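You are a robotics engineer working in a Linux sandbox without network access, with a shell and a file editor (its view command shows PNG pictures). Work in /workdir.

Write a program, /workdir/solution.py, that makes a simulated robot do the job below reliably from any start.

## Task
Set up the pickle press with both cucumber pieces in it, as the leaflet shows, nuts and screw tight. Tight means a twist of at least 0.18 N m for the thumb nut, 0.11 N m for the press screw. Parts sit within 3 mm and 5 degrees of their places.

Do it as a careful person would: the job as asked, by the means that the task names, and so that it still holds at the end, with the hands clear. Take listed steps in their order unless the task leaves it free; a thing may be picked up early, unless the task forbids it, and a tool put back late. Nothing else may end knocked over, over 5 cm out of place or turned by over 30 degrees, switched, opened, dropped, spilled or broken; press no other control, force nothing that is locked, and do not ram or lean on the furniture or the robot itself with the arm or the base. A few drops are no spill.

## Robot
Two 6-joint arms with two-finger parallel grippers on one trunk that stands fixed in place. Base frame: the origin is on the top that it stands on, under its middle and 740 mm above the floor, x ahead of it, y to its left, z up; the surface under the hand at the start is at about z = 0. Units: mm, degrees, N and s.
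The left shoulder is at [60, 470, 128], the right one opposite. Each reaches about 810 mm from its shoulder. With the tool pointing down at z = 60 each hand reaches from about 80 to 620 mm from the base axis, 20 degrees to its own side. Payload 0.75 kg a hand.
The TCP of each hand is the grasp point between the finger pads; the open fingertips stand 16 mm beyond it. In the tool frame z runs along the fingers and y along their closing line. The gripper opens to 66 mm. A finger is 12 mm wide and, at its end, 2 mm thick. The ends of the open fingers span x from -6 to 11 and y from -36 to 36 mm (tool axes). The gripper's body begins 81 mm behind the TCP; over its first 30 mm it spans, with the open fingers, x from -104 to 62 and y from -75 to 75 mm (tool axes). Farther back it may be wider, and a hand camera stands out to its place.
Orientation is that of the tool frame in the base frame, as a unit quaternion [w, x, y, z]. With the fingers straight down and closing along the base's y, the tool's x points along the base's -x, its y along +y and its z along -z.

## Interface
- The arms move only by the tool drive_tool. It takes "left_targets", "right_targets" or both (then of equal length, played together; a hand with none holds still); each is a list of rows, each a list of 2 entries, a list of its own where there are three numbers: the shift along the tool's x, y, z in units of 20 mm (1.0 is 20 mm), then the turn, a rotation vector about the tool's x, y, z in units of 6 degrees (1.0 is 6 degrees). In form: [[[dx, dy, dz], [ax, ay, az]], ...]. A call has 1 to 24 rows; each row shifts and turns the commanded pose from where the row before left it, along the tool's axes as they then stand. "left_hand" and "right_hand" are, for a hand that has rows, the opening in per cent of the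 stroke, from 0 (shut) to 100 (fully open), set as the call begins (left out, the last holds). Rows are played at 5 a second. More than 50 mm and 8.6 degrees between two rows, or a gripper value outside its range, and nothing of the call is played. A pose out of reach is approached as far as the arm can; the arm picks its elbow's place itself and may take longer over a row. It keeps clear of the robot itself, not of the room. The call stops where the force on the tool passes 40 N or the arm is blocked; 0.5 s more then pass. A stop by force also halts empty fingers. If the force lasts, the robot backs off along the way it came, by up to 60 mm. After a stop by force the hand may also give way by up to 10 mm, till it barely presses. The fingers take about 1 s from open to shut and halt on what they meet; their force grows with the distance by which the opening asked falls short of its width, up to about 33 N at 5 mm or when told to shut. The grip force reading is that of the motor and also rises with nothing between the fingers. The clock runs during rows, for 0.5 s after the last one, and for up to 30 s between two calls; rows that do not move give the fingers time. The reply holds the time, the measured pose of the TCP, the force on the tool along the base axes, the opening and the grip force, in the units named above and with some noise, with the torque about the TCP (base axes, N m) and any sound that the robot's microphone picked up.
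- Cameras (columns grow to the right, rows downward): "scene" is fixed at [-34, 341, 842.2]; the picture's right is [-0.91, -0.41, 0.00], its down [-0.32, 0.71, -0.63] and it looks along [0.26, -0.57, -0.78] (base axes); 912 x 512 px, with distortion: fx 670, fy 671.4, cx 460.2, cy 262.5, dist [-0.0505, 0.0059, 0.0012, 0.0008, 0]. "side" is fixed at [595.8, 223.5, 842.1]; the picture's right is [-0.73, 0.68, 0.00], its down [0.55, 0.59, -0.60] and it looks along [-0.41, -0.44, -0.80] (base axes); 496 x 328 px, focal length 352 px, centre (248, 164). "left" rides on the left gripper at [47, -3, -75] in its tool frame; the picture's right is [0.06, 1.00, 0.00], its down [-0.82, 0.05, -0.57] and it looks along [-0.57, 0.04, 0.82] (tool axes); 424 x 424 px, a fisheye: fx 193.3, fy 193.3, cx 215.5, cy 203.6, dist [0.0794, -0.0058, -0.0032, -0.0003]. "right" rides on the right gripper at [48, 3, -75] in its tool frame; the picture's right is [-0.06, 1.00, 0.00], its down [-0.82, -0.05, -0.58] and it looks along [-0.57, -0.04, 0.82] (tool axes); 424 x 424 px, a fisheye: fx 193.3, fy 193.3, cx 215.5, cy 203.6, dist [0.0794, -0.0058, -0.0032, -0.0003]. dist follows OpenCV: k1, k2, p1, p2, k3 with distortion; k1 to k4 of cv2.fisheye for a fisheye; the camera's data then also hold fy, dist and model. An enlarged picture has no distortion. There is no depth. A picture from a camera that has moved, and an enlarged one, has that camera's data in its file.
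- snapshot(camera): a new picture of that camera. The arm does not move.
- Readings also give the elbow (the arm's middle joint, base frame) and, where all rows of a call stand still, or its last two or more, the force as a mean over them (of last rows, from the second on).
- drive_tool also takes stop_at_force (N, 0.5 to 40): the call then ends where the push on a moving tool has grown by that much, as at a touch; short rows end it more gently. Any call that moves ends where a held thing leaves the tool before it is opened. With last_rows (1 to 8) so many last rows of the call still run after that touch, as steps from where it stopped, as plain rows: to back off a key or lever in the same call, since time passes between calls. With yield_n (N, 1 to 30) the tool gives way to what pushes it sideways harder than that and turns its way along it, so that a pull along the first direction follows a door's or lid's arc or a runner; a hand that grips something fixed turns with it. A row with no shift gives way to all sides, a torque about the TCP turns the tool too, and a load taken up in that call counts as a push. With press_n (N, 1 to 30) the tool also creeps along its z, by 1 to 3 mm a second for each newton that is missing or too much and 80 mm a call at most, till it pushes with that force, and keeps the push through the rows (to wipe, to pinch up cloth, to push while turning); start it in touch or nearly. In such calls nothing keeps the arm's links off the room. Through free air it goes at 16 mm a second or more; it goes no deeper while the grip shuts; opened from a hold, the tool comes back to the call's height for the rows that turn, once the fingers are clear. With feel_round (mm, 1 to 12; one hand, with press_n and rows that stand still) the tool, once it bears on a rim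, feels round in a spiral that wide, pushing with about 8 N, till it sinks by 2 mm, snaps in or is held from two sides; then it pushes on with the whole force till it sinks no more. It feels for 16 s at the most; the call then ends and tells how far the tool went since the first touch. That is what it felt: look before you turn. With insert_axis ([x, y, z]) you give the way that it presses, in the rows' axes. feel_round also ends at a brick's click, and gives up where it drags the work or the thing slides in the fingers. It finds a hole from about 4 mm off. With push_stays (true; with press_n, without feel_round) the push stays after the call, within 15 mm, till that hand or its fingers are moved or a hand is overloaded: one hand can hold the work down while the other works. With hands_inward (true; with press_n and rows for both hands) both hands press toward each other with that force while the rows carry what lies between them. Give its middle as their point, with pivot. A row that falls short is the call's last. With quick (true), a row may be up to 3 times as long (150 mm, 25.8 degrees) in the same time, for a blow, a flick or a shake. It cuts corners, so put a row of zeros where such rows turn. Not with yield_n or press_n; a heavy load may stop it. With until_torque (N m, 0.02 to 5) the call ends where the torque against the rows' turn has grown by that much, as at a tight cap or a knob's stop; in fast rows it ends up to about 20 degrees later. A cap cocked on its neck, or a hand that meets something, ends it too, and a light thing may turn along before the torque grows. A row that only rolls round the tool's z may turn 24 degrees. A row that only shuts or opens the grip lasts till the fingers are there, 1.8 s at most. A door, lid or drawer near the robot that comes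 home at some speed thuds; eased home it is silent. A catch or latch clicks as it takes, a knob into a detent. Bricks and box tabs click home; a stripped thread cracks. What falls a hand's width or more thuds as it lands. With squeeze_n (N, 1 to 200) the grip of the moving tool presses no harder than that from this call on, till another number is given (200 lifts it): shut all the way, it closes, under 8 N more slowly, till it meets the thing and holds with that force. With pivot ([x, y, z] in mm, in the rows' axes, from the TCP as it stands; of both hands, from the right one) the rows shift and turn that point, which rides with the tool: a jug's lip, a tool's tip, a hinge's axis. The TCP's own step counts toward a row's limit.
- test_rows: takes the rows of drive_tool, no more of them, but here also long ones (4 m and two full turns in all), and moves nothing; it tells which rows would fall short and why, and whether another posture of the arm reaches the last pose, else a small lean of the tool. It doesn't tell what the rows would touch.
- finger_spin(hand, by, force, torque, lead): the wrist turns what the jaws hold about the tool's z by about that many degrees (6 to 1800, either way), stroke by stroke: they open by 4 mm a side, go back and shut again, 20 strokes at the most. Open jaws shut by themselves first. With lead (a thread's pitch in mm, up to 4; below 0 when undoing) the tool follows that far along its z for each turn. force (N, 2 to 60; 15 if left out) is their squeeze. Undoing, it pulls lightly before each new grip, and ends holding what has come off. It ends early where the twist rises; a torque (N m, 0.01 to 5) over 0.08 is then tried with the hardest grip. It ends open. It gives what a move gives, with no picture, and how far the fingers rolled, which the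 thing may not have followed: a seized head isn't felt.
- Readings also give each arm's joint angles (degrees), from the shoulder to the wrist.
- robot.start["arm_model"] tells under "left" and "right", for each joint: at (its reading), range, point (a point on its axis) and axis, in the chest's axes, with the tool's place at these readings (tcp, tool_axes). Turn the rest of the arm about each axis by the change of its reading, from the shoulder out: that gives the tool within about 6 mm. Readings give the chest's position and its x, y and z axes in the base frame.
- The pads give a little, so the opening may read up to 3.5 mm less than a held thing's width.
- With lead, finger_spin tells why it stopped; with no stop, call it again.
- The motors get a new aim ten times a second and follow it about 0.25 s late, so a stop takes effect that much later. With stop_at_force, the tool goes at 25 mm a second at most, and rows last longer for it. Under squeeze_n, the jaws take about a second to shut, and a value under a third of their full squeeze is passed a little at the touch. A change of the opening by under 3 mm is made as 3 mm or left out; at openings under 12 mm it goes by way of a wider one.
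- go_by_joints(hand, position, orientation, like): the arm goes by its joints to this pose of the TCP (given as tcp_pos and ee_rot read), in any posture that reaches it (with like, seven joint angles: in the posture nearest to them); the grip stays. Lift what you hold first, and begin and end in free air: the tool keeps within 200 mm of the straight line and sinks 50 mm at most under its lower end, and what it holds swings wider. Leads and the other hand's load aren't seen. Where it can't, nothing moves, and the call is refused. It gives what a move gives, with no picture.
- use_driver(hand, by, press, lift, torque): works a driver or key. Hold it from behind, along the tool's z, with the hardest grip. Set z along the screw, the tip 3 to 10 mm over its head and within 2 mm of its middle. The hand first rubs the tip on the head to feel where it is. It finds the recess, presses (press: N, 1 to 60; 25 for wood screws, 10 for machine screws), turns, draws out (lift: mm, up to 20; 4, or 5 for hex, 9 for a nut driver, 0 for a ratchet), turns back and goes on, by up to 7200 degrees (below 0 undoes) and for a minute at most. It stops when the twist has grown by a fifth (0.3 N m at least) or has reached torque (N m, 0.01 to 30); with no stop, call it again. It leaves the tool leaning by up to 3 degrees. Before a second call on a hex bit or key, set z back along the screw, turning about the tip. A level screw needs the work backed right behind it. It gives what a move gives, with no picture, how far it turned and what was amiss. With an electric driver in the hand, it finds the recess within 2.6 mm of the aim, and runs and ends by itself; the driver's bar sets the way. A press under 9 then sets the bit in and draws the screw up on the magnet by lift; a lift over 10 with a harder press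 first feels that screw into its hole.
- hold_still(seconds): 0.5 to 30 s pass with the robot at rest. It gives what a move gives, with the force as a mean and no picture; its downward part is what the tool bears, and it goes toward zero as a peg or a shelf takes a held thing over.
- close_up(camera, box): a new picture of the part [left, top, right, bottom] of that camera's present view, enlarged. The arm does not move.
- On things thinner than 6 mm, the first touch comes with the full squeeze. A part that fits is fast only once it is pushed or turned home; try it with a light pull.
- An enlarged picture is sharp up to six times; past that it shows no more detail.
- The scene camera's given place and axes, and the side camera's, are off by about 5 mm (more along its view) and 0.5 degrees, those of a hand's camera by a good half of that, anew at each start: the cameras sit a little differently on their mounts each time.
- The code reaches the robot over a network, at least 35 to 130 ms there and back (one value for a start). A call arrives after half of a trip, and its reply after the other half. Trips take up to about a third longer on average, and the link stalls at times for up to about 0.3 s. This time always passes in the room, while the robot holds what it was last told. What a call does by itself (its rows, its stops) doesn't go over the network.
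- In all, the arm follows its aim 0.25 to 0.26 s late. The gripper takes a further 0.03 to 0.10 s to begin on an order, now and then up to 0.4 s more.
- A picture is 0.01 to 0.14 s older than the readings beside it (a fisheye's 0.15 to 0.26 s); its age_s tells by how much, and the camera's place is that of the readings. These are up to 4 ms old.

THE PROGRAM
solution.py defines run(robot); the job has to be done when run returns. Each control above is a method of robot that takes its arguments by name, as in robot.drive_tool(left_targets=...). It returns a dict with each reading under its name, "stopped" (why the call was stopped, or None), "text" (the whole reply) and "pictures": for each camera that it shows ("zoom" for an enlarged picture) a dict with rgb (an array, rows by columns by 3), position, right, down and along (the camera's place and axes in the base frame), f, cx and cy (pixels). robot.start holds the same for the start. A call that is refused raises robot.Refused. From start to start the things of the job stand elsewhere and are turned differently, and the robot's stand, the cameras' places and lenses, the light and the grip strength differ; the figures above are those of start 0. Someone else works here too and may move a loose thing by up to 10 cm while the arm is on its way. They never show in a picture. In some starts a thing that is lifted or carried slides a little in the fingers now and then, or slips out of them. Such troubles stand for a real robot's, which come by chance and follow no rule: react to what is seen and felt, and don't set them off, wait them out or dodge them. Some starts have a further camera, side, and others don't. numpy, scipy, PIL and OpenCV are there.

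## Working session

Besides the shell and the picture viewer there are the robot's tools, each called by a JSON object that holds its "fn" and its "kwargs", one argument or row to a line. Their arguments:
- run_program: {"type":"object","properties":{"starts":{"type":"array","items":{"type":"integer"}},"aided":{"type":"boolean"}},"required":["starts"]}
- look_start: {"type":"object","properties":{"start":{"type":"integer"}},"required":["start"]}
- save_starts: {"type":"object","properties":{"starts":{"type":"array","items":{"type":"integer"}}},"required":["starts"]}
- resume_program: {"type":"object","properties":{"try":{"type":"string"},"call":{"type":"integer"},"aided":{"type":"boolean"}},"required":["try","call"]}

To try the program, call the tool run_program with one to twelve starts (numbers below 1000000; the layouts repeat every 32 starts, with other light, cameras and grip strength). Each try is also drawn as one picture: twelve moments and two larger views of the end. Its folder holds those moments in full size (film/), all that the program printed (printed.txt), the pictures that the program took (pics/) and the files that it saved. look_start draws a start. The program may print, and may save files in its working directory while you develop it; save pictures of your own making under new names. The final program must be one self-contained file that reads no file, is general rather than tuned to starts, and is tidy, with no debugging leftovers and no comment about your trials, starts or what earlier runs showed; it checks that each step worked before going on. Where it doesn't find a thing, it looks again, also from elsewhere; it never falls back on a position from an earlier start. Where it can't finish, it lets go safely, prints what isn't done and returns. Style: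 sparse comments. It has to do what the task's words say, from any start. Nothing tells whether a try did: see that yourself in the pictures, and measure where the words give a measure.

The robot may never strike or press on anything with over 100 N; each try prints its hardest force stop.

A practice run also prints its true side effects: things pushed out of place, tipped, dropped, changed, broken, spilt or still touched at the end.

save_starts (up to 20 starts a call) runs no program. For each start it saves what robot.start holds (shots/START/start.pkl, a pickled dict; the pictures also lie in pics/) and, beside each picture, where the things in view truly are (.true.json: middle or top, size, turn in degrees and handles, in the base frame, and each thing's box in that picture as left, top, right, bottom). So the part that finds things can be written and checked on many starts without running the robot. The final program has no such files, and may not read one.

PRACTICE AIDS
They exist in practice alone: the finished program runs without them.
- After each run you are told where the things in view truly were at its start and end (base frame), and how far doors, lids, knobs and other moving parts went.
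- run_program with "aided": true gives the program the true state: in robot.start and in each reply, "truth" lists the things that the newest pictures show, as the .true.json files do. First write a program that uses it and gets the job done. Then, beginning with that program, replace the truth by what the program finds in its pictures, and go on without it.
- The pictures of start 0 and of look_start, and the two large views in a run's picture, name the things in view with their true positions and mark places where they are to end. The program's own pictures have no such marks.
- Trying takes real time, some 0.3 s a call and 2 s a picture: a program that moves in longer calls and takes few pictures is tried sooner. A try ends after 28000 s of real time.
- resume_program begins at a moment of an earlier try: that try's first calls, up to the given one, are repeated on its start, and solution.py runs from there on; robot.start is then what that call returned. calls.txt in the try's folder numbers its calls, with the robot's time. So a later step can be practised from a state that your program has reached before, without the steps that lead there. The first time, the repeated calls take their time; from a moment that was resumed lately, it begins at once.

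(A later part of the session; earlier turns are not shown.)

{"fn": "run_program", "kwargs": {
  "starts": [184,185,186,187,188,189,190,191,196,210,212,214]
}}

```text
start 184: the program ran to its end; ended at 823 s after 506 calls; force stops 0; side effects: none; picture: runs/066_start184/film.png
truly, at the start (base frame, mm): enamel dish middle [470.0, 185.0, 25.0], turned 2.0 degrees; cucumber piece middle [154.0, 39.0, 15.0], turned 114.0 degrees; cucumber piece middle [443.0, 50.0, 15.0], turned -28.0 degrees; drop lid middle [433.0, -372.0, 15.0], turned 123.0 degrees; yoke bar middle [272.0, -104.0, 8.0], turned -91.0 degrees; thumb nut middle [143.0, -237.0, 8.0], turned -111.0 degrees; thumb nut middle [218.0, -379.0, 8.0], turned -35.0 degrees; press screw middle [146.0, -113.0, 21.0], turned -1.0 degrees; bamboo board middle [275.0, 95.0, 5.0], turned -90.0 degrees; press frame middle [395.0, -120.0, 62.0], turned -90.0 degrees; new cartridge middle [335.0, 300.0, 38.0], turned 90.0 degrees; screw stand middle [300.0, -298.0, 11.0], turned -90.0 degrees; leaflet middle [614.0, -120.0, 133.0], turned -90.0 degrees; lock knob middle [355.0, 470.0, 159.0], turned -90.0 degrees; sealing collar middle [355.0, 470.0, 116.0], turned -90.0 degrees; filter housing middle [355.0, 470.0, 87.0], turned 90.0 degrees
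truly, at the end (base frame, mm): enamel dish middle [385.0, -158.0, 47.0], turned -87.0 degrees; cucumber piece middle [363.0, -159.0, 41.0], turned 94.0 degrees; cucumber piece middle [409.0, -154.0, 41.0], turned -87.0 degrees; drop lid middle [386.0, -157.0, 71.0], turned 93.0 degrees; yoke bar middle [387.0, -157.0, 100.0], turned -86.0 degrees; thumb nut middle [392.0, -247.0, 116.0], turned 135.0 degrees; thumb nut middle [380.0, -67.0, 116.0], turned -42.0 degrees; press screw middle [387.0, -157.0, 117.0], turned -130.0 degrees; lock knob middle [355.0, 470.0, 159.0], turned -90.0 degrees; sealing collar middle [355.0, 470.0, 116.0], turned -90.0 degrees; filter housing middle [355.0, 470.0, 87.0], turned 90.0 degrees; stained cartridge middle [355.0, 470.0, 70.0], turned 90.0 degrees; new cartridge middle [335.0, 300.0, 38.0], turned 90.0 degrees; screw stand middle [300.0, -298.0, 11.0], turned -90.0 degrees; press frame middle [386.0, -157.0, 62.0], turned -86.0 degrees; leaflet middle [614.0, 500.0, 133.0], turned -90.0 degrees

start 185: the program ran to its end; ended at 1033 s after 625 calls; force stops 0; side effects: none; picture: runs/066_start185/film.png
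truly, at the start (base frame, mm): enamel dish middle [354.0, 156.0, 25.0], turned 80.0 degrees; cucumber piece middle [108.0, 209.0, 15.0], turned -46.0 degrees; cucumber piece middle [223.0, 79.0, 21.0], turned -87.0 degrees; drop lid middle [373.0, -272.0, 15.0], turned -65.0 degrees; yoke bar middle [140.0, -90.0, 8.0], turned 55.0 degrees; thumb nut middle [100.0, -242.0, 8.0], turned 67.0 degrees; thumb nut middle [349.0, -390.0, 8.0], turned 30.0 degrees; press screw middle [168.0, -323.0, 21.0], turned -66.0 degrees; press frame middle [345.0, -70.0, 62.0], turned -90.0 degrees; bamboo board middle [192.0, 78.0, 5.0], turned -87.0 degrees; screw stand middle [250.0, -248.0, 11.0], turned -90.0 degrees; leaflet middle [571.0, -91.0, 133.0], turned -90.0 degrees; new cartridge middle [285.0, 350.0, 38.0], turned 90.0 degrees; lock knob middle [305.0, 520.0, 159.0], turned -90.0 degrees
truly, at the end (base frame, mm): enamel dish middle [355.0, -31.0, 47.0], turned 90.0 degrees; cucumber piece middle [378.0, -27.0, 41.0], turned -90.0 degrees; cucumber piece middle [331.0, -29.0, 41.0], turned -90.0 degrees; drop lid middle [355.0, -30.0, 71.0], turned -90.0 degrees; yoke bar middle [357.0, -31.0, 100.0], turned 90.0 degrees; thumb nut middle [356.0, 59.0, 116.0], turned -25.0 degrees; thumb nut middle [357.0, -121.0, 116.0], turned 63.0 degrees; press screw middle [357.0, -31.0, 117.0], turned 178.0 degrees; lock knob middle [305.0, 520.0, 159.0], turned -90.0 degrees; sealing collar middle [305.0, 520.0, 116.0], turned -90.0 degrees; filter housing middle [305.0, 520.0, 87.0], turned 90.0 degrees; new cartridge middle [285.0, 350.0, 38.0], turned 90.0 degrees; stained cartridge middle [305.0, 520.0, 70.0], turned 90.0 degrees; screw stand middle [250.0, -248.0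, 11.0], turned -90.0 degrees; leaflet middle [564.0, 550.0, 133.0], turned -90.0 degrees; steel tray middle [285.0, 710.0, 14.0], turned -90.0 degrees

start 186: the program ran to its end; ended at 882 s after 555 calls; force stops 0; side effects: none; picture: runs/066_start186/film.png
truly, at the start (base frame, mm): enamel dish middle [425.0, 135.0, 25.0], turned -141.0 degrees; cucumber piece middle [195.0, 208.0, 15.0], turned 148.0 degrees; cucumber piece middle [171.0, -54.0, 21.0], turned -114.0 degrees; drop lid middle [178.0, -330.0, 15.0], turned 5.0 degrees; yoke bar middle [283.0, -125.0, 8.0], turned 94.0 degrees; thumb nut middle [171.0, -187.0, 8.0], turned 167.0 degrees; thumb nut middle [371.0, -364.0, 8.0], turned 142.0 degrees; press screw middle [389.0, -481.0, 21.0], turned 105.0 degrees; bamboo board middle [156.0, -14.0, 5.0], turned -114.0 degrees; press frame middle [395.0, -120.0, 62.0], turned -90.0 degrees; screw stand middle [300.0, -298.0, 11.0], turned -90.0 degrees; new cartridge middle [335.0, 300.0, 38.0], turned 90.0 degrees; leaflet middle [614.0, -120.0, 133.0], turned -90.0 degrees
truly, at the end (base frame, mm): enamel dish middle [364.0, -145.0, 47.0], turned 87.0 degrees; cucumber piece middle [389.0, -143.0, 41.0], turned 87.0 degrees; cucumber piece middle [344.0, -143.0, 41.0], turned -93.0 degrees; drop lid middle [365.0, -146.0, 71.0], turned 88.0 degrees; yoke bar middle [366.0, -146.0, 100.0], turned 87.0 degrees; thumb nut middle [369.0, -56.0, 116.0], turned 77.0 degrees; thumb nut middle [361.0, -236.0, 116.0], turned 131.0 degrees; press screw middle [366.0, -146.0, 117.0], turned -22.0 degrees; lock knob middle [355.0, 470.0, 159.0], turned -90.0 degrees; sealing collar middle [355.0, 470.0, 116.0], turned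 -90.0 degrees; filter housing middle [355.0, 470.0, 87.0], turned 90.0 degrees; stained cartridge middle [355.0, 470.0, 70.0], turned 90.0 degrees; new cartridge middle [335.0, 300.0, 38.0], turned 90.0 degrees; screw stand middle [300.0, -298.0, 11.0], turned -90.0 degrees; press frame middle [365.0, -146.0, 62.0], turned -93.0 degrees; leaflet middle [614.0, 500.0, 133.0], turned -90.0 degrees

start 187: the program ran to its end; ended at 801 s after 483 calls; force stops 0; side effects: none; picture: runs/066_start187/film.png
truly, at the start (base frame, mm): enamel dish middle [356.0, 135.0, 25.0], turned 78.0 degrees; cucumber piece middle [193.0, 54.0, 21.0], turned 92.0 degrees; cucumber piece middle [139.0, 109.0, 15.0], turned 75.0 degrees; drop lid middle [417.0, -415.0, 15.0], turned 131.0 degrees; yoke bar middle [202.0, -126.0, 8.0], turned -87.0 degrees; thumb nut middle [105.0, -328.0, 8.0], turned 104.0 degrees; thumb nut middle [133.0, -222.0, 8.0], turned 110.0 degrees; press screw middle [120.0, -3.0, 21.0], turned -19.0 degrees; press frame middle [345.0, -120.0, 62.0], turned -90.0 degrees; bamboo board middle [225.0, 95.0, 5.0], turned -90.0 degrees; screw stand middle [250.0, -298.0, 11.0], turned -90.0 degrees; leaflet middle [560.0, -99.0, 133.0], turned -93.0 degrees; new cartridge middle [285.0, 300.0, 38.0], turned 90.0 degrees; lock knob middle [305.0, 470.0, 159.0], turned -90.0 degrees; filter housing middle [305.0, 470.0, 87.0], turned 90.0 degrees; stained cartridge middle [305.0, 470.0, 70.0], turned 90.0 degrees
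truly, at the end (base frame, mm): enamel dish middle [344.0, -83.0, 47.0], turned 91.0 degrees; cucumber piece middle [322.0, -87.0, 41.0], turned 91.0 degrees; cucumber piece middle [368.0, -87.0, 41.0], turned 91.0 degrees; drop lid middle [344.0, -82.0, 71.0], turned -88.0 degrees; yoke bar middle [344.0, -81.0, 100.0], turned -88.0 degrees; thumb nut middle [347.0, -172.0, 116.0], turned 42.0 degrees; thumb nut middle [342.0, 8.0, 116.0], turned 97.0 degrees; press screw middle [344.0, -81.0, 117.0], turned -42.0 degrees; lock knob middle [305.0, 470.0, 159.0], turned -90.0 degrees; sealing collar middle [305.0, 470.0, 116.0], turned -90.0 degrees; filter housing middle [305.0, 470.0, 87.0], turned 90.0 degrees; stained cartridge middle [305.0, 470.0, 70.0], turned 90.0 degrees; new cartridge middle [285.0, 300.0, 38.0], turned 90.0 degrees; screw stand middle [250.0, -298.0, 11.0], turned -90.0 degrees; leaflet middle [564.0, 500.0, 133.0], turned -90.0 degrees; steel tray middle [285.0, 660.0, 14.0], turned -90.0 degrees

start 188: the program ran to its end; ended at 916 s after 552 calls; force stops 0; side effects: none; picture: runs/066_start188/film.png
truly, at the start (base frame, mm): enamel dish middle [371.0, 115.0, 25.0], turned -1.0 degrees; cucumber piece middle [94.0, 202.0, 15.0], turned 37.0 degrees; cucumber piece middle [321.0, 231.0, 15.0], turned 151.0 degrees; drop lid middle [39.0, -233.0, 15.0], turned -7.0 degrees; yoke bar middle [117.0, -29.0, 8.0], turned -97.0 degrees; thumb nut middle [456.0, -357.0, 8.0], turned -65.0 degrees; thumb nut middle [187.0, -110.0, 8.0], turned 108.0 degrees; press screw middle [355.0, -264.0, 21.0], turned -41.0 degrees; press frame middle [345.0, -70.0, 62.0], turned -90.0 degrees; screw stand middle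 [250.0, -248.0, 11.0], turned -90.0 degrees; leaflet middle [568.0, -72.0, 133.0], turned -91.0 degrees; bamboo board middle [225.0, 145.0, 5.0], turned -90.0 degrees; new cartridge middle [285.0, 350.0, 38.0], turned 90.0 degrees; lock knob middle [305.0, 520.0, 159.0], turned -90.0 degrees; filter housing middle [305.0, 520.0, 87.0], turned 90.0 degrees; stained cartridge middle [305.0, 520.0, 70.0], turned 90.0 degrees
truly, at the end (base frame, mm): enamel dish middle [349.0, -30.0, 47.0], turned 91.0 degrees; cucumber piece middle [328.0, -27.0, 41.0], turned 92.0 degrees; cucumber piece middle [371.0, -26.0, 41.0], turned 90.0 degrees; drop lid middle [349.0, -31.0, 71.0], turned -89.0 degrees; yoke bar middle [351.0, -30.0, 100.0], turned -89.0 degrees; thumb nut middle [348.0, 59.0, 116.0], turned -80.0 degrees; thumb nut middle [351.0, -121.0, 116.0], turned 21.0 degrees; press screw middle [351.0, -30.0, 117.0], turned -132.0 degrees; lock knob middle [305.0, 520.0, 159.0], turned -90.0 degrees; sealing collar middle [305.0, 520.0, 116.0], turned -90.0 degrees; filter housing middle [305.0, 520.0, 87.0], turned 90.0 degrees; new cartridge middle [285.0, 350.0, 38.0], turned 90.0 degrees; stained cartridge middle [305.0, 520.0, 70.0], turned 90.0 degrees; screw stand middle [250.0, -248.0, 11.0], turned -90.0 degrees; leaflet middle [563.0, 550.0, 133.0], turned -90.0 degrees; bamboo board middle [225.0, 145.0, 5.0], turned -90.0 degrees

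start 189: the program ran to its end; ended at 780 s after 461 calls; force stops 0; side effects: none; picture: runs/066_start189/film.png
truly, at the start (base frame, mm): enamel dish middle [425.0, 71.0, 25.0], turned 172.0 degrees; cucumber piece middle [277.0, 60.0, 21.0], turned 87.0 degrees; cucumber piece middle [149.0, 128.0, 15.0], turned -14.0 degrees; drop lid middle [441.0, -316.0, 15.0], turned -71.0 degrees; yoke bar middle [221.0, -89.0, 8.0], turned -91.0 degrees; thumb nut middle [185.0, -306.0, 8.0], turned -162.0 degrees; thumb nut middle [245.0, -486.0, 8.0], turned -89.0 degrees; press screw middle [365.0, -452.0, 21.0], turned -79.0 degrees; bamboo board middle [276.0, 102.0, 5.0], turned -88.0 degrees; press frame middle [395.0, -120.0, 62.0], turned -90.0 degrees; screw stand middle [300.0, -298.0, 11.0], turned -90.0 degrees; new cartridge middle [335.0, 300.0, 38.0], turned 90.0 degrees; leaflet middle [614.0, -120.0, 133.0], turned -90.0 degrees
truly, at the end (base frame, mm): enamel dish middle [375.0, -100.0, 47.0], turned 94.0 degrees; cucumber piece middle [354.0, -104.0, 41.0], turned 94.0 degrees; cucumber piece middle [399.0, -100.0, 41.0], turned -86.0 degrees; drop lid middle [375.0, -99.0, 71.0], turned -86.0 degrees; yoke bar middle [375.0, -99.0, 100.0], turned -86.0 degrees; thumb nut middle [367.0, -10.0, 116.0], turned -169.0 degrees; thumb nut middle [381.0, -189.0, 116.0], turned -50.0 degrees; press screw middle [375.0, -99.0, 117.0], turned -174.0 degrees; lock knob middle [355.0, 470.0, 159.0], turned -90.0 degrees; sealing collar middle [355.0, 470.0, 116.0], turned -90.0 degrees; filter housing middle [355.0, 470.0, 87.0], turned 90.0 degrees; stained cartridge middle [355.0, 470.0, 70.0], turned 90.0 degrees; new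 cartridge middle [335.0, 300.0, 38.0], turned 90.0 degrees; screw stand middle [300.0, -298.0, 11.0], turned -90.0 degrees; leaflet middle [614.0, 500.0, 133.0], turned -90.0 degrees; steel tray middle [335.0, 660.0, 14.0], turned -90.0 degrees

start 190: the program ran to its end; ended at 942 s after 585 calls; force stops 0; side effects: none; picture: runs/066_start190/film.png
truly, at the start (base frame, mm): enamel dish middle [423.0, 137.0, 25.0], turned -84.0 degrees; cucumber piece middle [157.0, 26.0, 15.0], turned -131.0 degrees; cucumber piece middle [120.0, 166.0, 15.0], turned -14.0 degrees; drop lid middle [516.0, -350.0, 15.0], turned -101.0 degrees; yoke bar middle [168.0, -110.0, 8.0], turned -162.0 degrees; thumb nut middle [265.0, -496.0, 8.0], turned -72.0 degrees; thumb nut middle [274.0, -391.0, 8.0], turned 52.0 degrees; press screw middle [390.0, -410.0, 21.0], turned -74.0 degrees; bamboo board middle [275.0, 95.0, 5.0], turned -90.0 degrees; press frame middle [395.0, -120.0, 62.0], turned -90.0 degrees; leaflet middle [595.0, -43.0, 133.0], turned -92.0 degrees; screw stand middle [300.0, -298.0, 11.0], turned -90.0 degrees; new cartridge middle [335.0, 300.0, 38.0], turned 90.0 degrees; lock knob middle [355.0, 470.0, 159.0], turned -90.0 degrees; sealing collar middle [355.0, 470.0, 116.0], turned -90.0 degrees; filter housing middle [355.0, 470.0, 87.0], turned 90.0 degrees
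truly, at the end (base frame, mm): enamel dish middle [357.0, -148.0, 47.0], turned -95.0 degrees; cucumber piece middle [333.0, -144.0, 41.0], turned -95.0 degrees; cucumber piece middle [381.0, -148.0, 41.0], turned -95.0 degrees; drop lid middle [356.0, -148.0, 71.0], turned -95.0 degrees; yoke bar middle [358.0, -148.0, 100.0], turned -95.0 degrees; thumb nut middle [365.0, -59.0, 116.0], turned -25.0 degrees; thumb nut middle [349.0, -238.0, 116.0], turned 54.0 degrees; press screw middle [358.0, -148.0, 117.0], turned -120.0 degrees; lock knob middle [355.0, 470.0, 159.0], turned -90.0 degrees; sealing collar middle [355.0, 470.0, 116.0], turned -90.0 degrees; filter housing middle [355.0, 470.0, 87.0], turned 90.0 degrees; stained cartridge middle [355.0, 470.0, 70.0], turned 90.0 degrees; new cartridge middle [335.0, 300.0, 38.0], turned 90.0 degrees; screw stand middle [300.0, -298.0, 11.0], turned -90.0 degrees; press frame middle [357.0, -148.0, 62.0], turned -95.0 degrees; leaflet middle [614.0, 500.0, 133.0], turned -90.0 degrees

start 191: the program ran to its end; ended at 808 s after 504 calls; force stops 0; side effects: none; picture: runs/066_start191/film.png
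truly, at the start (base frame, mm): enamel dish middle [444.0, 149.0, 25.0], turned -85.0 degrees; cucumber piece middle [264.0, 93.0, 21.0], turned -91.0 degrees; cucumber piece middle [219.0, -137.0, 15.0], turned 112.0 degrees; drop lid middle [154.0, -318.0, 15.0], turned -79.0 degrees; yoke bar middle [97.0, -35.0, 8.0], turned -89.0 degrees; thumb nut middle [315.0, -408.0, 8.0], turned -14.0 degrees; thumb nut middle [382.0, -525.0, 8.0], turned 115.0 degrees; press screw middle [433.0, -416.0, 21.0], turned -39.0 degrees; bamboo board middle [295.0, 92.0, 5.0], turned -91.0 degrees; press frame middle [395.0, -120.0, 62.0], turned -90.0 degrees; screw stand middle [300.0, -298.0, 11.0], turned -90.0 degrees; new cartridge middle [335.0, 300.0, 38.0], turned 90.0 degrees; leaflet middle [583.0, -162.0, 133.0], turned -90.0 degrees
truly, at the end (base frame, mm): enamel dish middle [398.0, -82.0, 47.0], turned -89.0 degrees; cucumber piece middle [376.0, -82.0, 41.0], turned -90.0 degrees; cucumber piece middle [421.0, -80.0, 41.0], turned 91.0 degrees; drop lid middle [398.0, -82.0, 71.0], turned -89.0 degrees; yoke bar middle [397.0, -84.0, 100.0], turned -89.0 degrees; thumb nut middle [399.0, -173.0, 116.0], turned -70.0 degrees; thumb nut middle [396.0, 7.0, 116.0], turned 173.0 degrees; press screw middle [397.0, -84.0, 117.0], turned -171.0 degrees; lock knob middle [355.0, 470.0, 159.0], turned -90.0 degrees; sealing collar middle [355.0, 470.0, 116.0], turned -90.0 degrees; filter housing middle [355.0, 470.0, 87.0], turned 90.0 degrees; stained cartridge middle [355.0, 470.0, 70.0], turned 90.0 degrees; new cartridge middle [335.0, 300.0, 38.0], turned 90.0 degrees; screw stand middle [300.0, -298.0, 11.0], turned -90.0 degrees; leaflet middle [614.0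, 500.0, 133.0], turned -90.0 degrees; steel tray middle [335.0, 660.0, 14.0], turned -90.0 degrees

start 196: the program ran to its end; ended at 914 s after 551 calls; force stops 0; side effects: none; picture: runs/066_start196/film.png
truly, at the start (base frame, mm): enamel dish middle [419.0, 180.0, 25.0], turned -105.0 degrees; cucumber piece middle [124.0, 195.0, 15.0], turned -19.0 degrees; cucumber piece middle [140.0, 22.0, 15.0], turned 1.0 degrees; drop lid middle [406.0, -305.0, 15.0], turned 77.0 degrees; yoke bar middle [169.0, -270.0, 8.0], turned -91.0 degrees; thumb nut middle [288.0, -329.0, 8.0], turned 16.0 degrees; thumb nut middle [226.0, -117.0, 8.0], turned -148.0 degrees; press screw middle [129.0, -75.0, 21.0], turned 155.0 degrees; bamboo board middle [275.0, 145.0, 5.0], turned -90.0 degrees; press frame middle [395.0, -70.0, 62.0], turned -90.0 degrees; screw stand middle [300.0, -248.0, 11.0], turned -90.0 degrees; new cartridge middle [335.0, 350.0, 38.0], turned 90.0 degrees; leaflet middle [614.0, -70.0, 133.0], turned -90.0 degrees; lock knob middle [355.0, 520.0, 159.0], turned -90.0 degrees; sealing collar middle [355.0, 520.0, 116.0], turned -90.0 degrees
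truly, at the end (base frame, mm): enamel dish middle [391.0, -41.0, 47.0], turned -91.0 degrees; cucumber piece middle [371.0, -40.0, 41.0], turned -91.0 degrees; cucumber piece middle [412.0, -45.0, 41.0], turned 89.0 degrees; drop lid middle [392.0, -41.0, 71.0], turned 90.0 degrees; yoke bar middle [390.0, -41.0, 100.0], turned -91.0 degrees; thumb nut middle [390.0, -130.0, 116.0], turned 19.0 degrees; thumb nut middle [393.0, 50.0, 116.0], turned 169.0 degrees; press screw middle [390.0, -41.0, 117.0], turned -55.0 degrees; lock knob middle [355.0, 520.0, 159.0], turned -90.0 degrees; filter housing middle [355.0, 520.0, 87.0], turned 90.0 degrees; new cartridge middle [335.0, 350.0, 38.0], turned 90.0 degrees; stained cartridge middle [355.0, 520.0, 70.0], turned 90.0 degrees; screw stand middle [300.0, -248.0, 11.0], turned -90.0 degrees; bamboo board middle [275.0, 145.0, 5.0], turned -90.0 degrees; leaflet middle [613.0, 550.0, 133.0], turned -90.0 degrees; steel tray middle [335.0, 710.0, 14.0], turned -90.0 degrees

start 210: the program ran to its end; ended at 834 s after 496 calls; force stops 0; side effects: none; picture: runs/066_start210/film.png
truly, at the start (base frame, mm): enamel dish middle [418.0, 191.0, 25.0], turned -99.0 degrees; cucumber piece middle [105.0, -57.0, 15.0], turned -82.0 degrees; cucumber piece middle [281.0, 178.0, 21.0], turned -104.0 degrees; drop lid middle [411.0, -386.0, 15.0], turned -121.0 degrees; yoke bar middle [282.0, -23.0, 8.0], turned -94.0 degrees; thumb nut middle [242.0, -184.0, 8.0], turned 24.0 degrees; thumb nut middle [274.0, -355.0, 8.0], turned -163.0 degrees; press screw middle [177.0, -244.0, 21.0], turned -92.0 degrees; press frame middle [395.0, -70.0, 62.0], turned -90.0 degrees; screw stand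 middle [300.0, -248.0, 11.0], turned -90.0 degrees; bamboo board middle [251.0, 185.0, 5.0], turned -104.0 degrees; leaflet middle [589.0, -37.0, 133.0], turned -89.0 degrees; new cartridge middle [335.0, 350.0, 38.0], turned 90.0 degrees; lock knob middle [355.0, 520.0, 159.0], turned -90.0 degrees; sealing collar middle [355.0, 520.0, 116.0], turned -90.0 degrees; filter housing middle [355.0, 520.0, 87.0], turned 90.0 degrees
truly, at the end (base frame, mm): enamel dish middle [366.0, -95.0, 47.0], turned -88.0 degrees; cucumber piece middle [342.0, -93.0, 41.0], turned -88.0 degrees; cucumber piece middle [390.0, -88.0, 41.0], turned -88.0 degrees; drop lid middle [367.0, -95.0, 71.0], turned -88.0 degrees; yoke bar middle [367.0, -94.0, 100.0], turned -88.0 degrees; thumb nut middle [363.0, -5.0, 116.0], turned 8.0 degrees; thumb nut middle [370.0, -184.0, 116.0], turned 162.0 degrees; press screw middle [367.0, -94.0, 117.0], turned -53.0 degrees; lock knob middle [355.0, 520.0, 159.0], turned -90.0 degrees; sealing collar middle [355.0, 520.0, 116.0], turned -90.0 degrees; filter housing middle [355.0, 520.0, 87.0], turned 90.0 degrees; new cartridge middle [335.0, 350.0, 38.0], turned 90.0 degrees; stained cartridge middle [355.0, 520.0, 70.0], turned 90.0 degrees; screw stand middle [300.0, -248.0, 11.0], turned -90.0 degrees; bamboo board middle [251.0, 185.0, 5.0], turned -104.0 degrees; leaflet middle [614.0, 550.0, 133.0], turned -90.0 degrees

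start 212: the program ran to its end; ended at 785 s after 474 calls; force stops 0; side effects: none; picture: runs/066_start212/film.png
truly, at the start (base frame, mm): enamel dish middle [437.0, 248.0, 25.0], turned -13.0 degrees; cucumber piece middle [187.0, 299.0, 15.0], turned 11.0 degrees; cucumber piece middle [119.0, 61.0, 15.0], turned -92.0 degrees; drop lid middle [422.0, -342.0, 15.0], turned -3.0 degrees; yoke bar middle [277.0, -32.0, 8.0], turned -82.0 degrees; thumb nut middle [198.0, -341.0, 8.0], turned -154.0 degrees; thumb nut middle [151.0, -250.0, 8.0], turned 76.0 degrees; press screw middle [148.0, -46.0, 21.0], turned 166.0 degrees; bamboo board middle [252.0, 169.0, 5.0], turned -52.0 degrees; screw stand middle [300.0, -248.0, 11.0], turned -90.0 degrees; press frame middle [395.0, -70.0, 62.0], turned -90.0 degrees; new cartridge middle [335.0, 350.0, 38.0], turned 90.0 degrees; leaflet middle [602.0, -59.0, 133.0], turned -89.0 degrees; lock knob middle [355.0, 520.0, 159.0], turned -90.0 degrees; sealing collar middle [355.0, 520.0, 116.0], turned -90.0 degrees; filter housing middle [355.0, 520.0, 87.0], turned 90.0 degrees
truly, at the end (base frame, mm): enamel dish middle [328.0, -5.0, 47.0], turned -124.0 degrees; cucumber piece middle [349.0, -17.0, 41.0], turned -124.0 degrees; cucumber piece middle [311.0, 12.0, 41.0], turned -124.0 degrees; drop lid middle [330.0, -5.0, 71.0], turned 56.0 degrees; yoke bar middle [329.0, -4.0, 100.0], turned -124.0 degrees; thumb nut middle [277.0, -79.0, 116.0], turned 160.0 degrees; thumb nut middle [378.0, 70.0, 116.0], turned 33.0 degrees; press screw middle [148.0, -46.0, 21.0], turned 166.0 degrees; press frame middle [328.0, -5.0, 62.0], turned -124.0 degrees; bamboo board middle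 [252.0, 169.0, 5.0], turned -52.0 degrees; leaflet middle [602.0, -59.0, 133.0], turned -89.0 degrees; screw stand middle [300.0, -248.0, 11.0], turned -90.0 degrees; new cartridge middle [335.0, 350.0, 38.0], turned 90.0 degrees; lock knob middle [355.0, 520.0, 159.0], turned -90.0 degrees; filter housing middle [355.0, 520.0, 87.0], turned 90.0 degrees

start 214: the program ran to its end; ended at 902 s after 528 calls; force stops 0; side effects: none; picture: runs/066_start214/film.png
truly, at the start (base frame, mm): enamel dish middle [416.0, 164.0, 25.0], turned 85.0 degrees; cucumber piece middle [144.0, 121.0, 15.0], turned -66.0 degrees; cucumber piece middle [243.0, -49.0, 15.0], turned -49.0 degrees; drop lid middle [283.0, -460.0, 15.0], turned 92.0 degrees; yoke bar middle [246.0, -317.0, 8.0], turned 180.0 degrees; thumb nut middle [447.0, -326.0, 8.0], turned -62.0 degrees; thumb nut middle [190.0, -244.0, 8.0], turned -156.0 degrees; press screw middle [403.0, -243.0, 21.0], turned 73.0 degrees; press frame middle [395.0, -70.0, 62.0], turned -90.0 degrees; bamboo board middle [275.0, 145.0, 5.0], turned -90.0 degrees; screw stand middle [300.0, -248.0, 11.0], turned -90.0 degrees; leaflet middle [592.0, -160.0, 133.0], turned -91.0 degrees; new cartridge middle [335.0, 350.0, 38.0], turned 90.0 degrees
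truly, at the end (base frame, mm): enamel dish middle [388.0, -103.0, 47.0], turned 93.0 degrees; cucumber piece middle [366.0, -107.0, 41.0], turned -87.0 degrees; cucumber piece middle [413.0, -98.0, 41.0], turned -87.0 degrees; drop lid middle [389.0, -103.0, 71.0], turned 93.0 degrees; yoke bar middle [390.0, -102.0, 100.0], turned -87.0 degrees; thumb nut middle [384.0, -13.0, 116.0], turned -92.0 degrees; thumb nut middle [394.0, -193.0, 116.0], turned 103.0 degrees; press screw middle [390.0, -102.0, 117.0], turned -72.0 degrees; lock knob middle [355.0, 520.0, 159.0], turned -90.0 degrees; sealing collar middle [355.0, 520.0, 116.0], turned -90.0 degrees; filter housing middle [355.0, 520.0, 87.0], turned 90.0 degrees; new cartridge middle [335.0, 350.0, 38.0], turned 90.0 degrees; stained cartridge middle [355.0, 520.0, 70.0], turned 90.0 degrees; screw stand middle [300.0, -248.0, 11.0], turned -90.0 degrees; bamboo board middle [275.0, 145.0, 5.0], turned -90.0 degrees; press frame middle [389.0, -103.0, 62.0], turned -87.0 degrees
```

```bash
cd /workdir && cat runs/066_start212/printed.txt | tail; grep -n "checkpoint" runs/066_start212/log.txt; awk '/checkpoint fit_yoke/{f=1} f' runs/066_start212/log.txt | grep -v "settle" | cut -c1-230 | head -150
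```

```text
1:[ 110.6] == checkpoint survey call 49
17:[ 151.4] == checkpoint seat_dish call 78
48:[ 236.4] == checkpoint load_cucumbers call 129
65:[ 284.4] == checkpoint lay_lid call 163
79:[ 313.4] == checkpoint fit_yoke call 185
[ 313.4] == checkpoint fit_yoke call 185
[ 313.4] PLAN nut [ 200.3  -340.83   -0.16] right final=True cost 2.0 lean 0 G [ 1.53  1.29 21.  ] goal [ 397.26 -158.97  115.59] tilt 0>0
[ 321.2]   refit #188 True nut [ 199.63 -340.22   -0.16] h-3.6 t0.0 s1.00/80
[ 328.1]   picked #193 w 26.8 off [ 0.25  0.05  0.15 -0.13 -0.16  0.08]
[ 333.5]   refit #197 True nut [ 413.   -146.63  145.52] h0.3 t0.4 s0.84/53
[ 333.5]   inspect #197 w 26.8 off [-0.17  0.01 -0.1  -0.08 -0.1   0.08] nut [ 413.   -146.63  145.52] h0.3 t0.4 s0.84/53
[ 333.5]   refit #198 True frame [395.86 -69.36   0.1 ] h90.3 t0.1 s0.93/178
[ 342.1]   sink True [ 0.34  0.25 -0.77] F [-3.  -3.9 -1.4]
[ 344.5]   sink True [ 0.23 -0.05 -0.97] F [-2.  -2.4  1.2]
[ 344.5]   lower #205 [-0.23  0.05 -0.03 -1.58  1.25  0.09] F [-2.  -2.4  1.2]
[ 348.9]   refit #210 True frame [395.81 -69.83   1.5 ] h90.2 t0.1 s0.96/137
[ 348.9]   refit #210 True nut [ 396.07 -159.69  115.9 ] h0.2 t0.1 s0.95/76
[ 348.9]   check #210 [-0.09  0.39 -0.37  0.    0.01  0.  ]
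[ 356.1]   refit #213 True nut [ 397.65 -158.48  115.94] h0.0 t0.0 s1.00/40
[ 356.1]   refit #214 True frame [396.31 -68.58   0.13] h90.5 t0.1 s0.76/126
[ 358.4]   STRADDLE #215 True nut [-89.91  -0.29 115.82] frame s0.76/126
[ 362.4]   refit #219 True nut [ 397.28 -158.58  114.81] h-0.0 t0.0 s0.88/35
[ 369.3]   stroke False [ 395.63 -159.4   133.12] q5 161 M 0.04 w 26.2 F [0.6 0.7 1.2]
[ 373.3]   refit #224 True nut [ 396.33 -158.82  113.41] h-0.0 t0.0 s0.82/33
[ 379.5]   stroke False [ 394.73 -161.1   133.  ] q5 161 M 0.05 w 26.2 F [-5.5 -5.2  0. ]
[ 383.5]   refit #229 True nut [ 395.37 -159.7   112.35] h-0.0 t0.0 s0.90/36
[ 389.4]   stroke False [ 395.13 -159.7   131.91] q5 161 M 0.0 w 26.2 F [1.7 1.7 1.1]
[ 393.4]   refit #234 True nut [ 395.12 -159.91  111.16] h0.0 t0.0 s0.88/35
[ 400.1]   stroke False [ 395.24 -159.8   131.11] q5 161 M 0.03 w 26.2 F [0.5 0.8 1.2]
[ 404.1]   refit #239 True nut [ 395.1  -159.9   110.08] h0.0 t0.0 s0.82/33
[ 412.1]   stroke False [ 395.13 -159.31  129.91] q5 161 M 0.03 w 26.2 F [1.7 0.1 5.1]
[ 416.2]   refit #244 True nut [ 395.2  -159.55  108.76] h0.0 t0.0 s0.82/33
[ 424.1]   stroke False [ 393.73 -161.19  128.28] q5 162 M 0.03 w 26.2 F [-2.3 -2.9  3.1]
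[ 428.1]   refit #249 True nut [ 394.15 -160.12  107.87] h-0.0 t0.0 s0.88/35
[ 435.0] STOPPED drive_tool stopped in row 19 (right hand): the torque grew by the amount asked; the commanded pose is now the measured one
[ 435.0]   stroke True [ 392.63 -159.58  127.3 ] q5 66 M -0.03 w 26.6 F [-1.6 -1.8 -0.6]
[ 438.8]   refit #256 True nut [ 395.3  -160.8   107.35] h-0.0 t0.0 s0.78/31
[ 457.9]   TIGHTEN #278 True q5 32 M 0.34 lag 1.81 w 26.1
[ 462.7]   refit #283 True frame [394.62 -70.92   0.41] h89.7 t0.1 s0.89/137
[ 462.7]   refit #283 True nut [ 394.23 -160.81  108.17] h-0.3 t0.1 s0.96/77
[ 462.7]   check #283 [-0.08  0.11  0.54  0.01  0.   -0.  ]
[ 462.7] PLAN nut [ 152.55 -251.22   -0.12] right final=False cost 17.8 lean 0 G [ 1.    1.73 21.  ] goal [230. -75.   0.] tilt 0>0
[ 468.7]   refit #286 True nut [ 152.64 -249.87   -0.11] h0.7 t0.0 s1.00/80
[ 475.4]   picked #291 w 27.1 off [ 1.23 -0.07 -0.06  0.17  0.89 -0.13]
[ 483.7]   sink True [ 0.33  1.39 -1.04] F [-3.3 -5.7  5.4]
[ 483.7]   lower #297 [-0.33 -1.39 -0.46 -0.76  0.27 -0.26] F [-3.3 -5.7  5.4]
[ 487.8] PLAN nut [230. -75.   0.] left final=True cost 2.3 lean 4 G [ 0.58 -1.   21.47] goal [395.41  19.08 115.41] tilt 0>0
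[ 498.7]   refit #303 True nut [230.47 -78.15  -0.  ] h-0.2 t0.0 s0.89/71
[ 506.4]   sink True [ 1.41 -1.86  4.37] F [-0.4 -1.2  7.5]
[ 507.8]   picked #310 w 26.1 off [-2.65  0.02 -4.1  -0.09 -0.4  -0.24]
[ 513.2]   refit #314 True nut [406.84  -1.53 153.46] h0.3 t9.0 s0.79/49
[ 513.2]   inspect #314 w 26.1 off [-3.77  0.03 -4.32 -0.22  0.21 -0.22] nut [406.84  -1.53 153.46] h0.3 t9.0 s0.79/49
[ 513.2]   refit #315 True frame [395.75 -71.19   0.07] h89.6 t0.2 s0.85/169
[ 522.9]   sink True [-0.28  0.44  3.58] F [ 1.8 -0.1  3.3]
[ 522.9]   sink True [-0.28  0.44 -0.42] F [ 1.8 -0.1  3.3]
[ 522.9]   lower #320 [ 0.28 -0.44 -0.58  1.24  0.92 -0.39] F [ 1.8 -0.1  3.3]
[ 528.1]   refit #325 True frame [396.51 -71.35   1.42] h90.5 t0.2 s0.90/123
[ 528.1]   refit #325 True nut [396.34  19.09 114.92] h0.5 t0.2 s0.85/68
[ 528.1]   check #325 [ 0.28  0.04 -0.62  0.03  0.   -0.  ]
[ 536.6]   refit #328 True nut [396.92  17.78 114.84] h0.0 t0.0 s0.88/35
[ 536.6]   refit #329 True frame [396.21 -71.84   0.31] h89.7 t0.3 s1.00/111
[ 539.2]   STRADDLE #330 True nut [ 89.16   0.05 114.89] frame s1.00/111
[ 543.2]   refit #334 True nut [396.76  18.39 114.41] h0.0 t0.0 s0.85/34
[ 552.0]   stroke False [396.17  20.04 130.98] q5 161 M 0.02 w 26.2 F [-2.   1.8  0.5]
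[ 556.0]   refit #341 True nut [396.78  19.7  113.08] h0.0 t0.0 s0.88/35
[ 563.2]   stroke False [397.35  19.88 134.78] q5 162 M 0.12 w 26.2 F [ 2.1 -3.6  7.7]
[ 567.3]   refit #347 True nut [397.28  20.13 111.99] h0.0 t0.0 s0.82/33
[ 575.6]   stroke False [398.44  20.39 138.35] q5 161 M 0.03 w 26.2 F [-0.9  1.5  0.2]
[ 582.1]   refit #356 True nut [399.64  19.68 110.19] h0.0 t0.0 s0.88/35
[ 592.5]   stroke False [401.56  19.41 130.93] q5 161 M 0.06 w 26.2 F [0.6 1.4 0.1]
[ 596.5]   refit #363 True nut [401.81  19.51 109.14] h-0.0 t0.0 s0.82/33
[ 606.0]   stroke False [401.03  20.2  130.55] q5 162 M 0.02 w 26.2 F [-0.6  0.9  0.8]
[ 610.0]   refit #369 True nut [401.83  19.64 108.03] h0.0 t0.0 s0.88/35
[ 620.5]   stroke False [401.09  20.17 130.99] q5 162 M 0.07 w 26.2 F [-1.7  3.  -0.5]
[ 624.5]   refit #376 True nut [401.79  19.98 107.17] h0.0 t0.0 s0.82/33
[ 634.5] STOPPED drive_tool stopped in row 18 (left hand): the torque grew by the amount asked; the commanded pose is now the measured one
[ 634.5]   stroke True [405.87  21.43 130.04] q5 67 M -0.03 w 27.1 F [-6.   9.9  1.3]
[ 639.5]   refit #386 True nut [405.5   18.83 107.31] h0.0 t0.0 s0.85/34
[ 675.0]   TIGHTEN #427 False q5 60 M 0.23 lag 1.13 w 25.5
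[ 679.6]   refit #430 True nut [416.06  38.64 107.86] h-0.0 t0.0 s0.82/14
[ 690.1]   refit #439 False nut [416.06  38.64 107.86] h-0.0 t0.0 s0.82/14
[ 695.3]   refit #444 True frame [416.16 -49.92   0.05] h93.1 t0.3 s0.72/88
[ 695.3]   refit #444 False nut [416.06  38.64 107.86] h-0.0 t0.0 s0.82/14
[ 702.9]   spot #447 True nut [402.8  -19.26 121.34] h-122.1 t90.0 s0.82/14
[ 702.9]   check #447 [ -8.7  -59.66  13.75 -53.08  77.15  48.93]
[ 702.9] PLAN nut [402.8  -19.26 121.34] left final=False cost 24.6 lean 40 G [-6.94  0.   20.39] goal [230.  25.   0.] tilt 90>0
[ 717.1]   refit #451 False nut [402.8  -19.26 121.34] h-122.1 t90.0 s0.82/14
[ 717.1]   spot #451 True nut [ 419.73 -113.24  108.34] h-8.9 t0.0 s0.82/14
[ 717.1] !! pick Retry  1454
[ 717.1] PLAN nut [ 419.73 -113.24  108.34] right final=False cost 20.5 lean 0 G [-0.35  1.97 21.  ] goal [280. -50.   0.] tilt 0>0
[ 733.6]   refit #455 True nut [ 419.56 -114.05  108.36] h-5.6 t0.0 s0.96/77
[ 738.1]   picked #458 w 26.6 off [ 0.05 -0.   -0.01 -0.   -0.26 -0.11]
[ 742.2] STOPPED drive_tool stopped in row 10 (right hand): the held thing left the tool; the commanded pose is now the measured one
[ 748.9]   spot #464 True nut [355.47  29.77  33.05] h-109.6 t90.0 s0.96/77
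[ 748.9] PLAN nut [355.47  29.77  33.05] right final=False cost inf lean 40 G [-6.94  0.   20.39] goal [ 255. -100.    0.] tilt 90>0
[ 766.7]   refit #469 False nut [355.47  29.77  33.05] h-109.6 t90.0 s0.96/77
[ 766.7]   spot #469 True nut [368.72 144.63  13.  ] h-112.0 t90.0 s0.96/77
[ 766.7] !! drag Retry  1454
[ 766.7] PLAN nut [368.72 144.63  13.  ] left final=False cost 36.4 lean 0 G [-12.    0.   13.5] goal [396.34 245.    13.91] tilt 90>90
[ 779.8]   refit #472 False nut [368.72 144.63  13.  ] h-112.0 t90.0 s0.96/77
[ 779.8]   spot #472 False nut [368.72 144.63  13.  ] h-112.0 t90.0 s0.96/77
[ 784.9]   spot #474 True nut [380.37  19.33  33.05] h69.1 t90.0 s0.96/77
[ 784.9] !! pick Retry  1454
[ 784.9] PLAN nut [380.37  19.33  33.05] right final=False cost inf lean 40 G [-6.94 -0.   20.39] goal [ 255. -100.    0.] tilt 90>0
[ 784.9] !! drag Failed no hand can get at the nut 1357
[ 784.9] Traceback (most recent call last):
  File "trial", line 13, in run
  File "x", line 7, in <module>
  File "solution.py", line 1949, in tighten_nuts
    self.bring(nut, goals, put)
    ~~~~~~~~~~^^^^^^^^^^^^^^^^^
  File "solution.py", line 1689, in bring
    if arrived(thing) or self.advance(thing, goals(), put):
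                         ~~~~~~~~~~~~^^^^^^^^^^^^^^^^^^^^^
  File "solution.py", line 1679, in advance
    self.drag(thing)
    ~~~~~~~~~^^^^^^^
  File "hooks", line 40, in g
  File "solution.py", line 1464, in drag
    arm, G, way = dragging(self.arms, self.room, thing)
                  ~~~~~~~~^^^^^^^^^^^^^^^^^^^^^^^^^^^^^
  File "solution.py", line 1357, in dragging
    raise Failed(f"no hand can get at the {thing.kind}")
<run_path>.Failed: no hand can get at the nut

[ 784.9] wall 846
```

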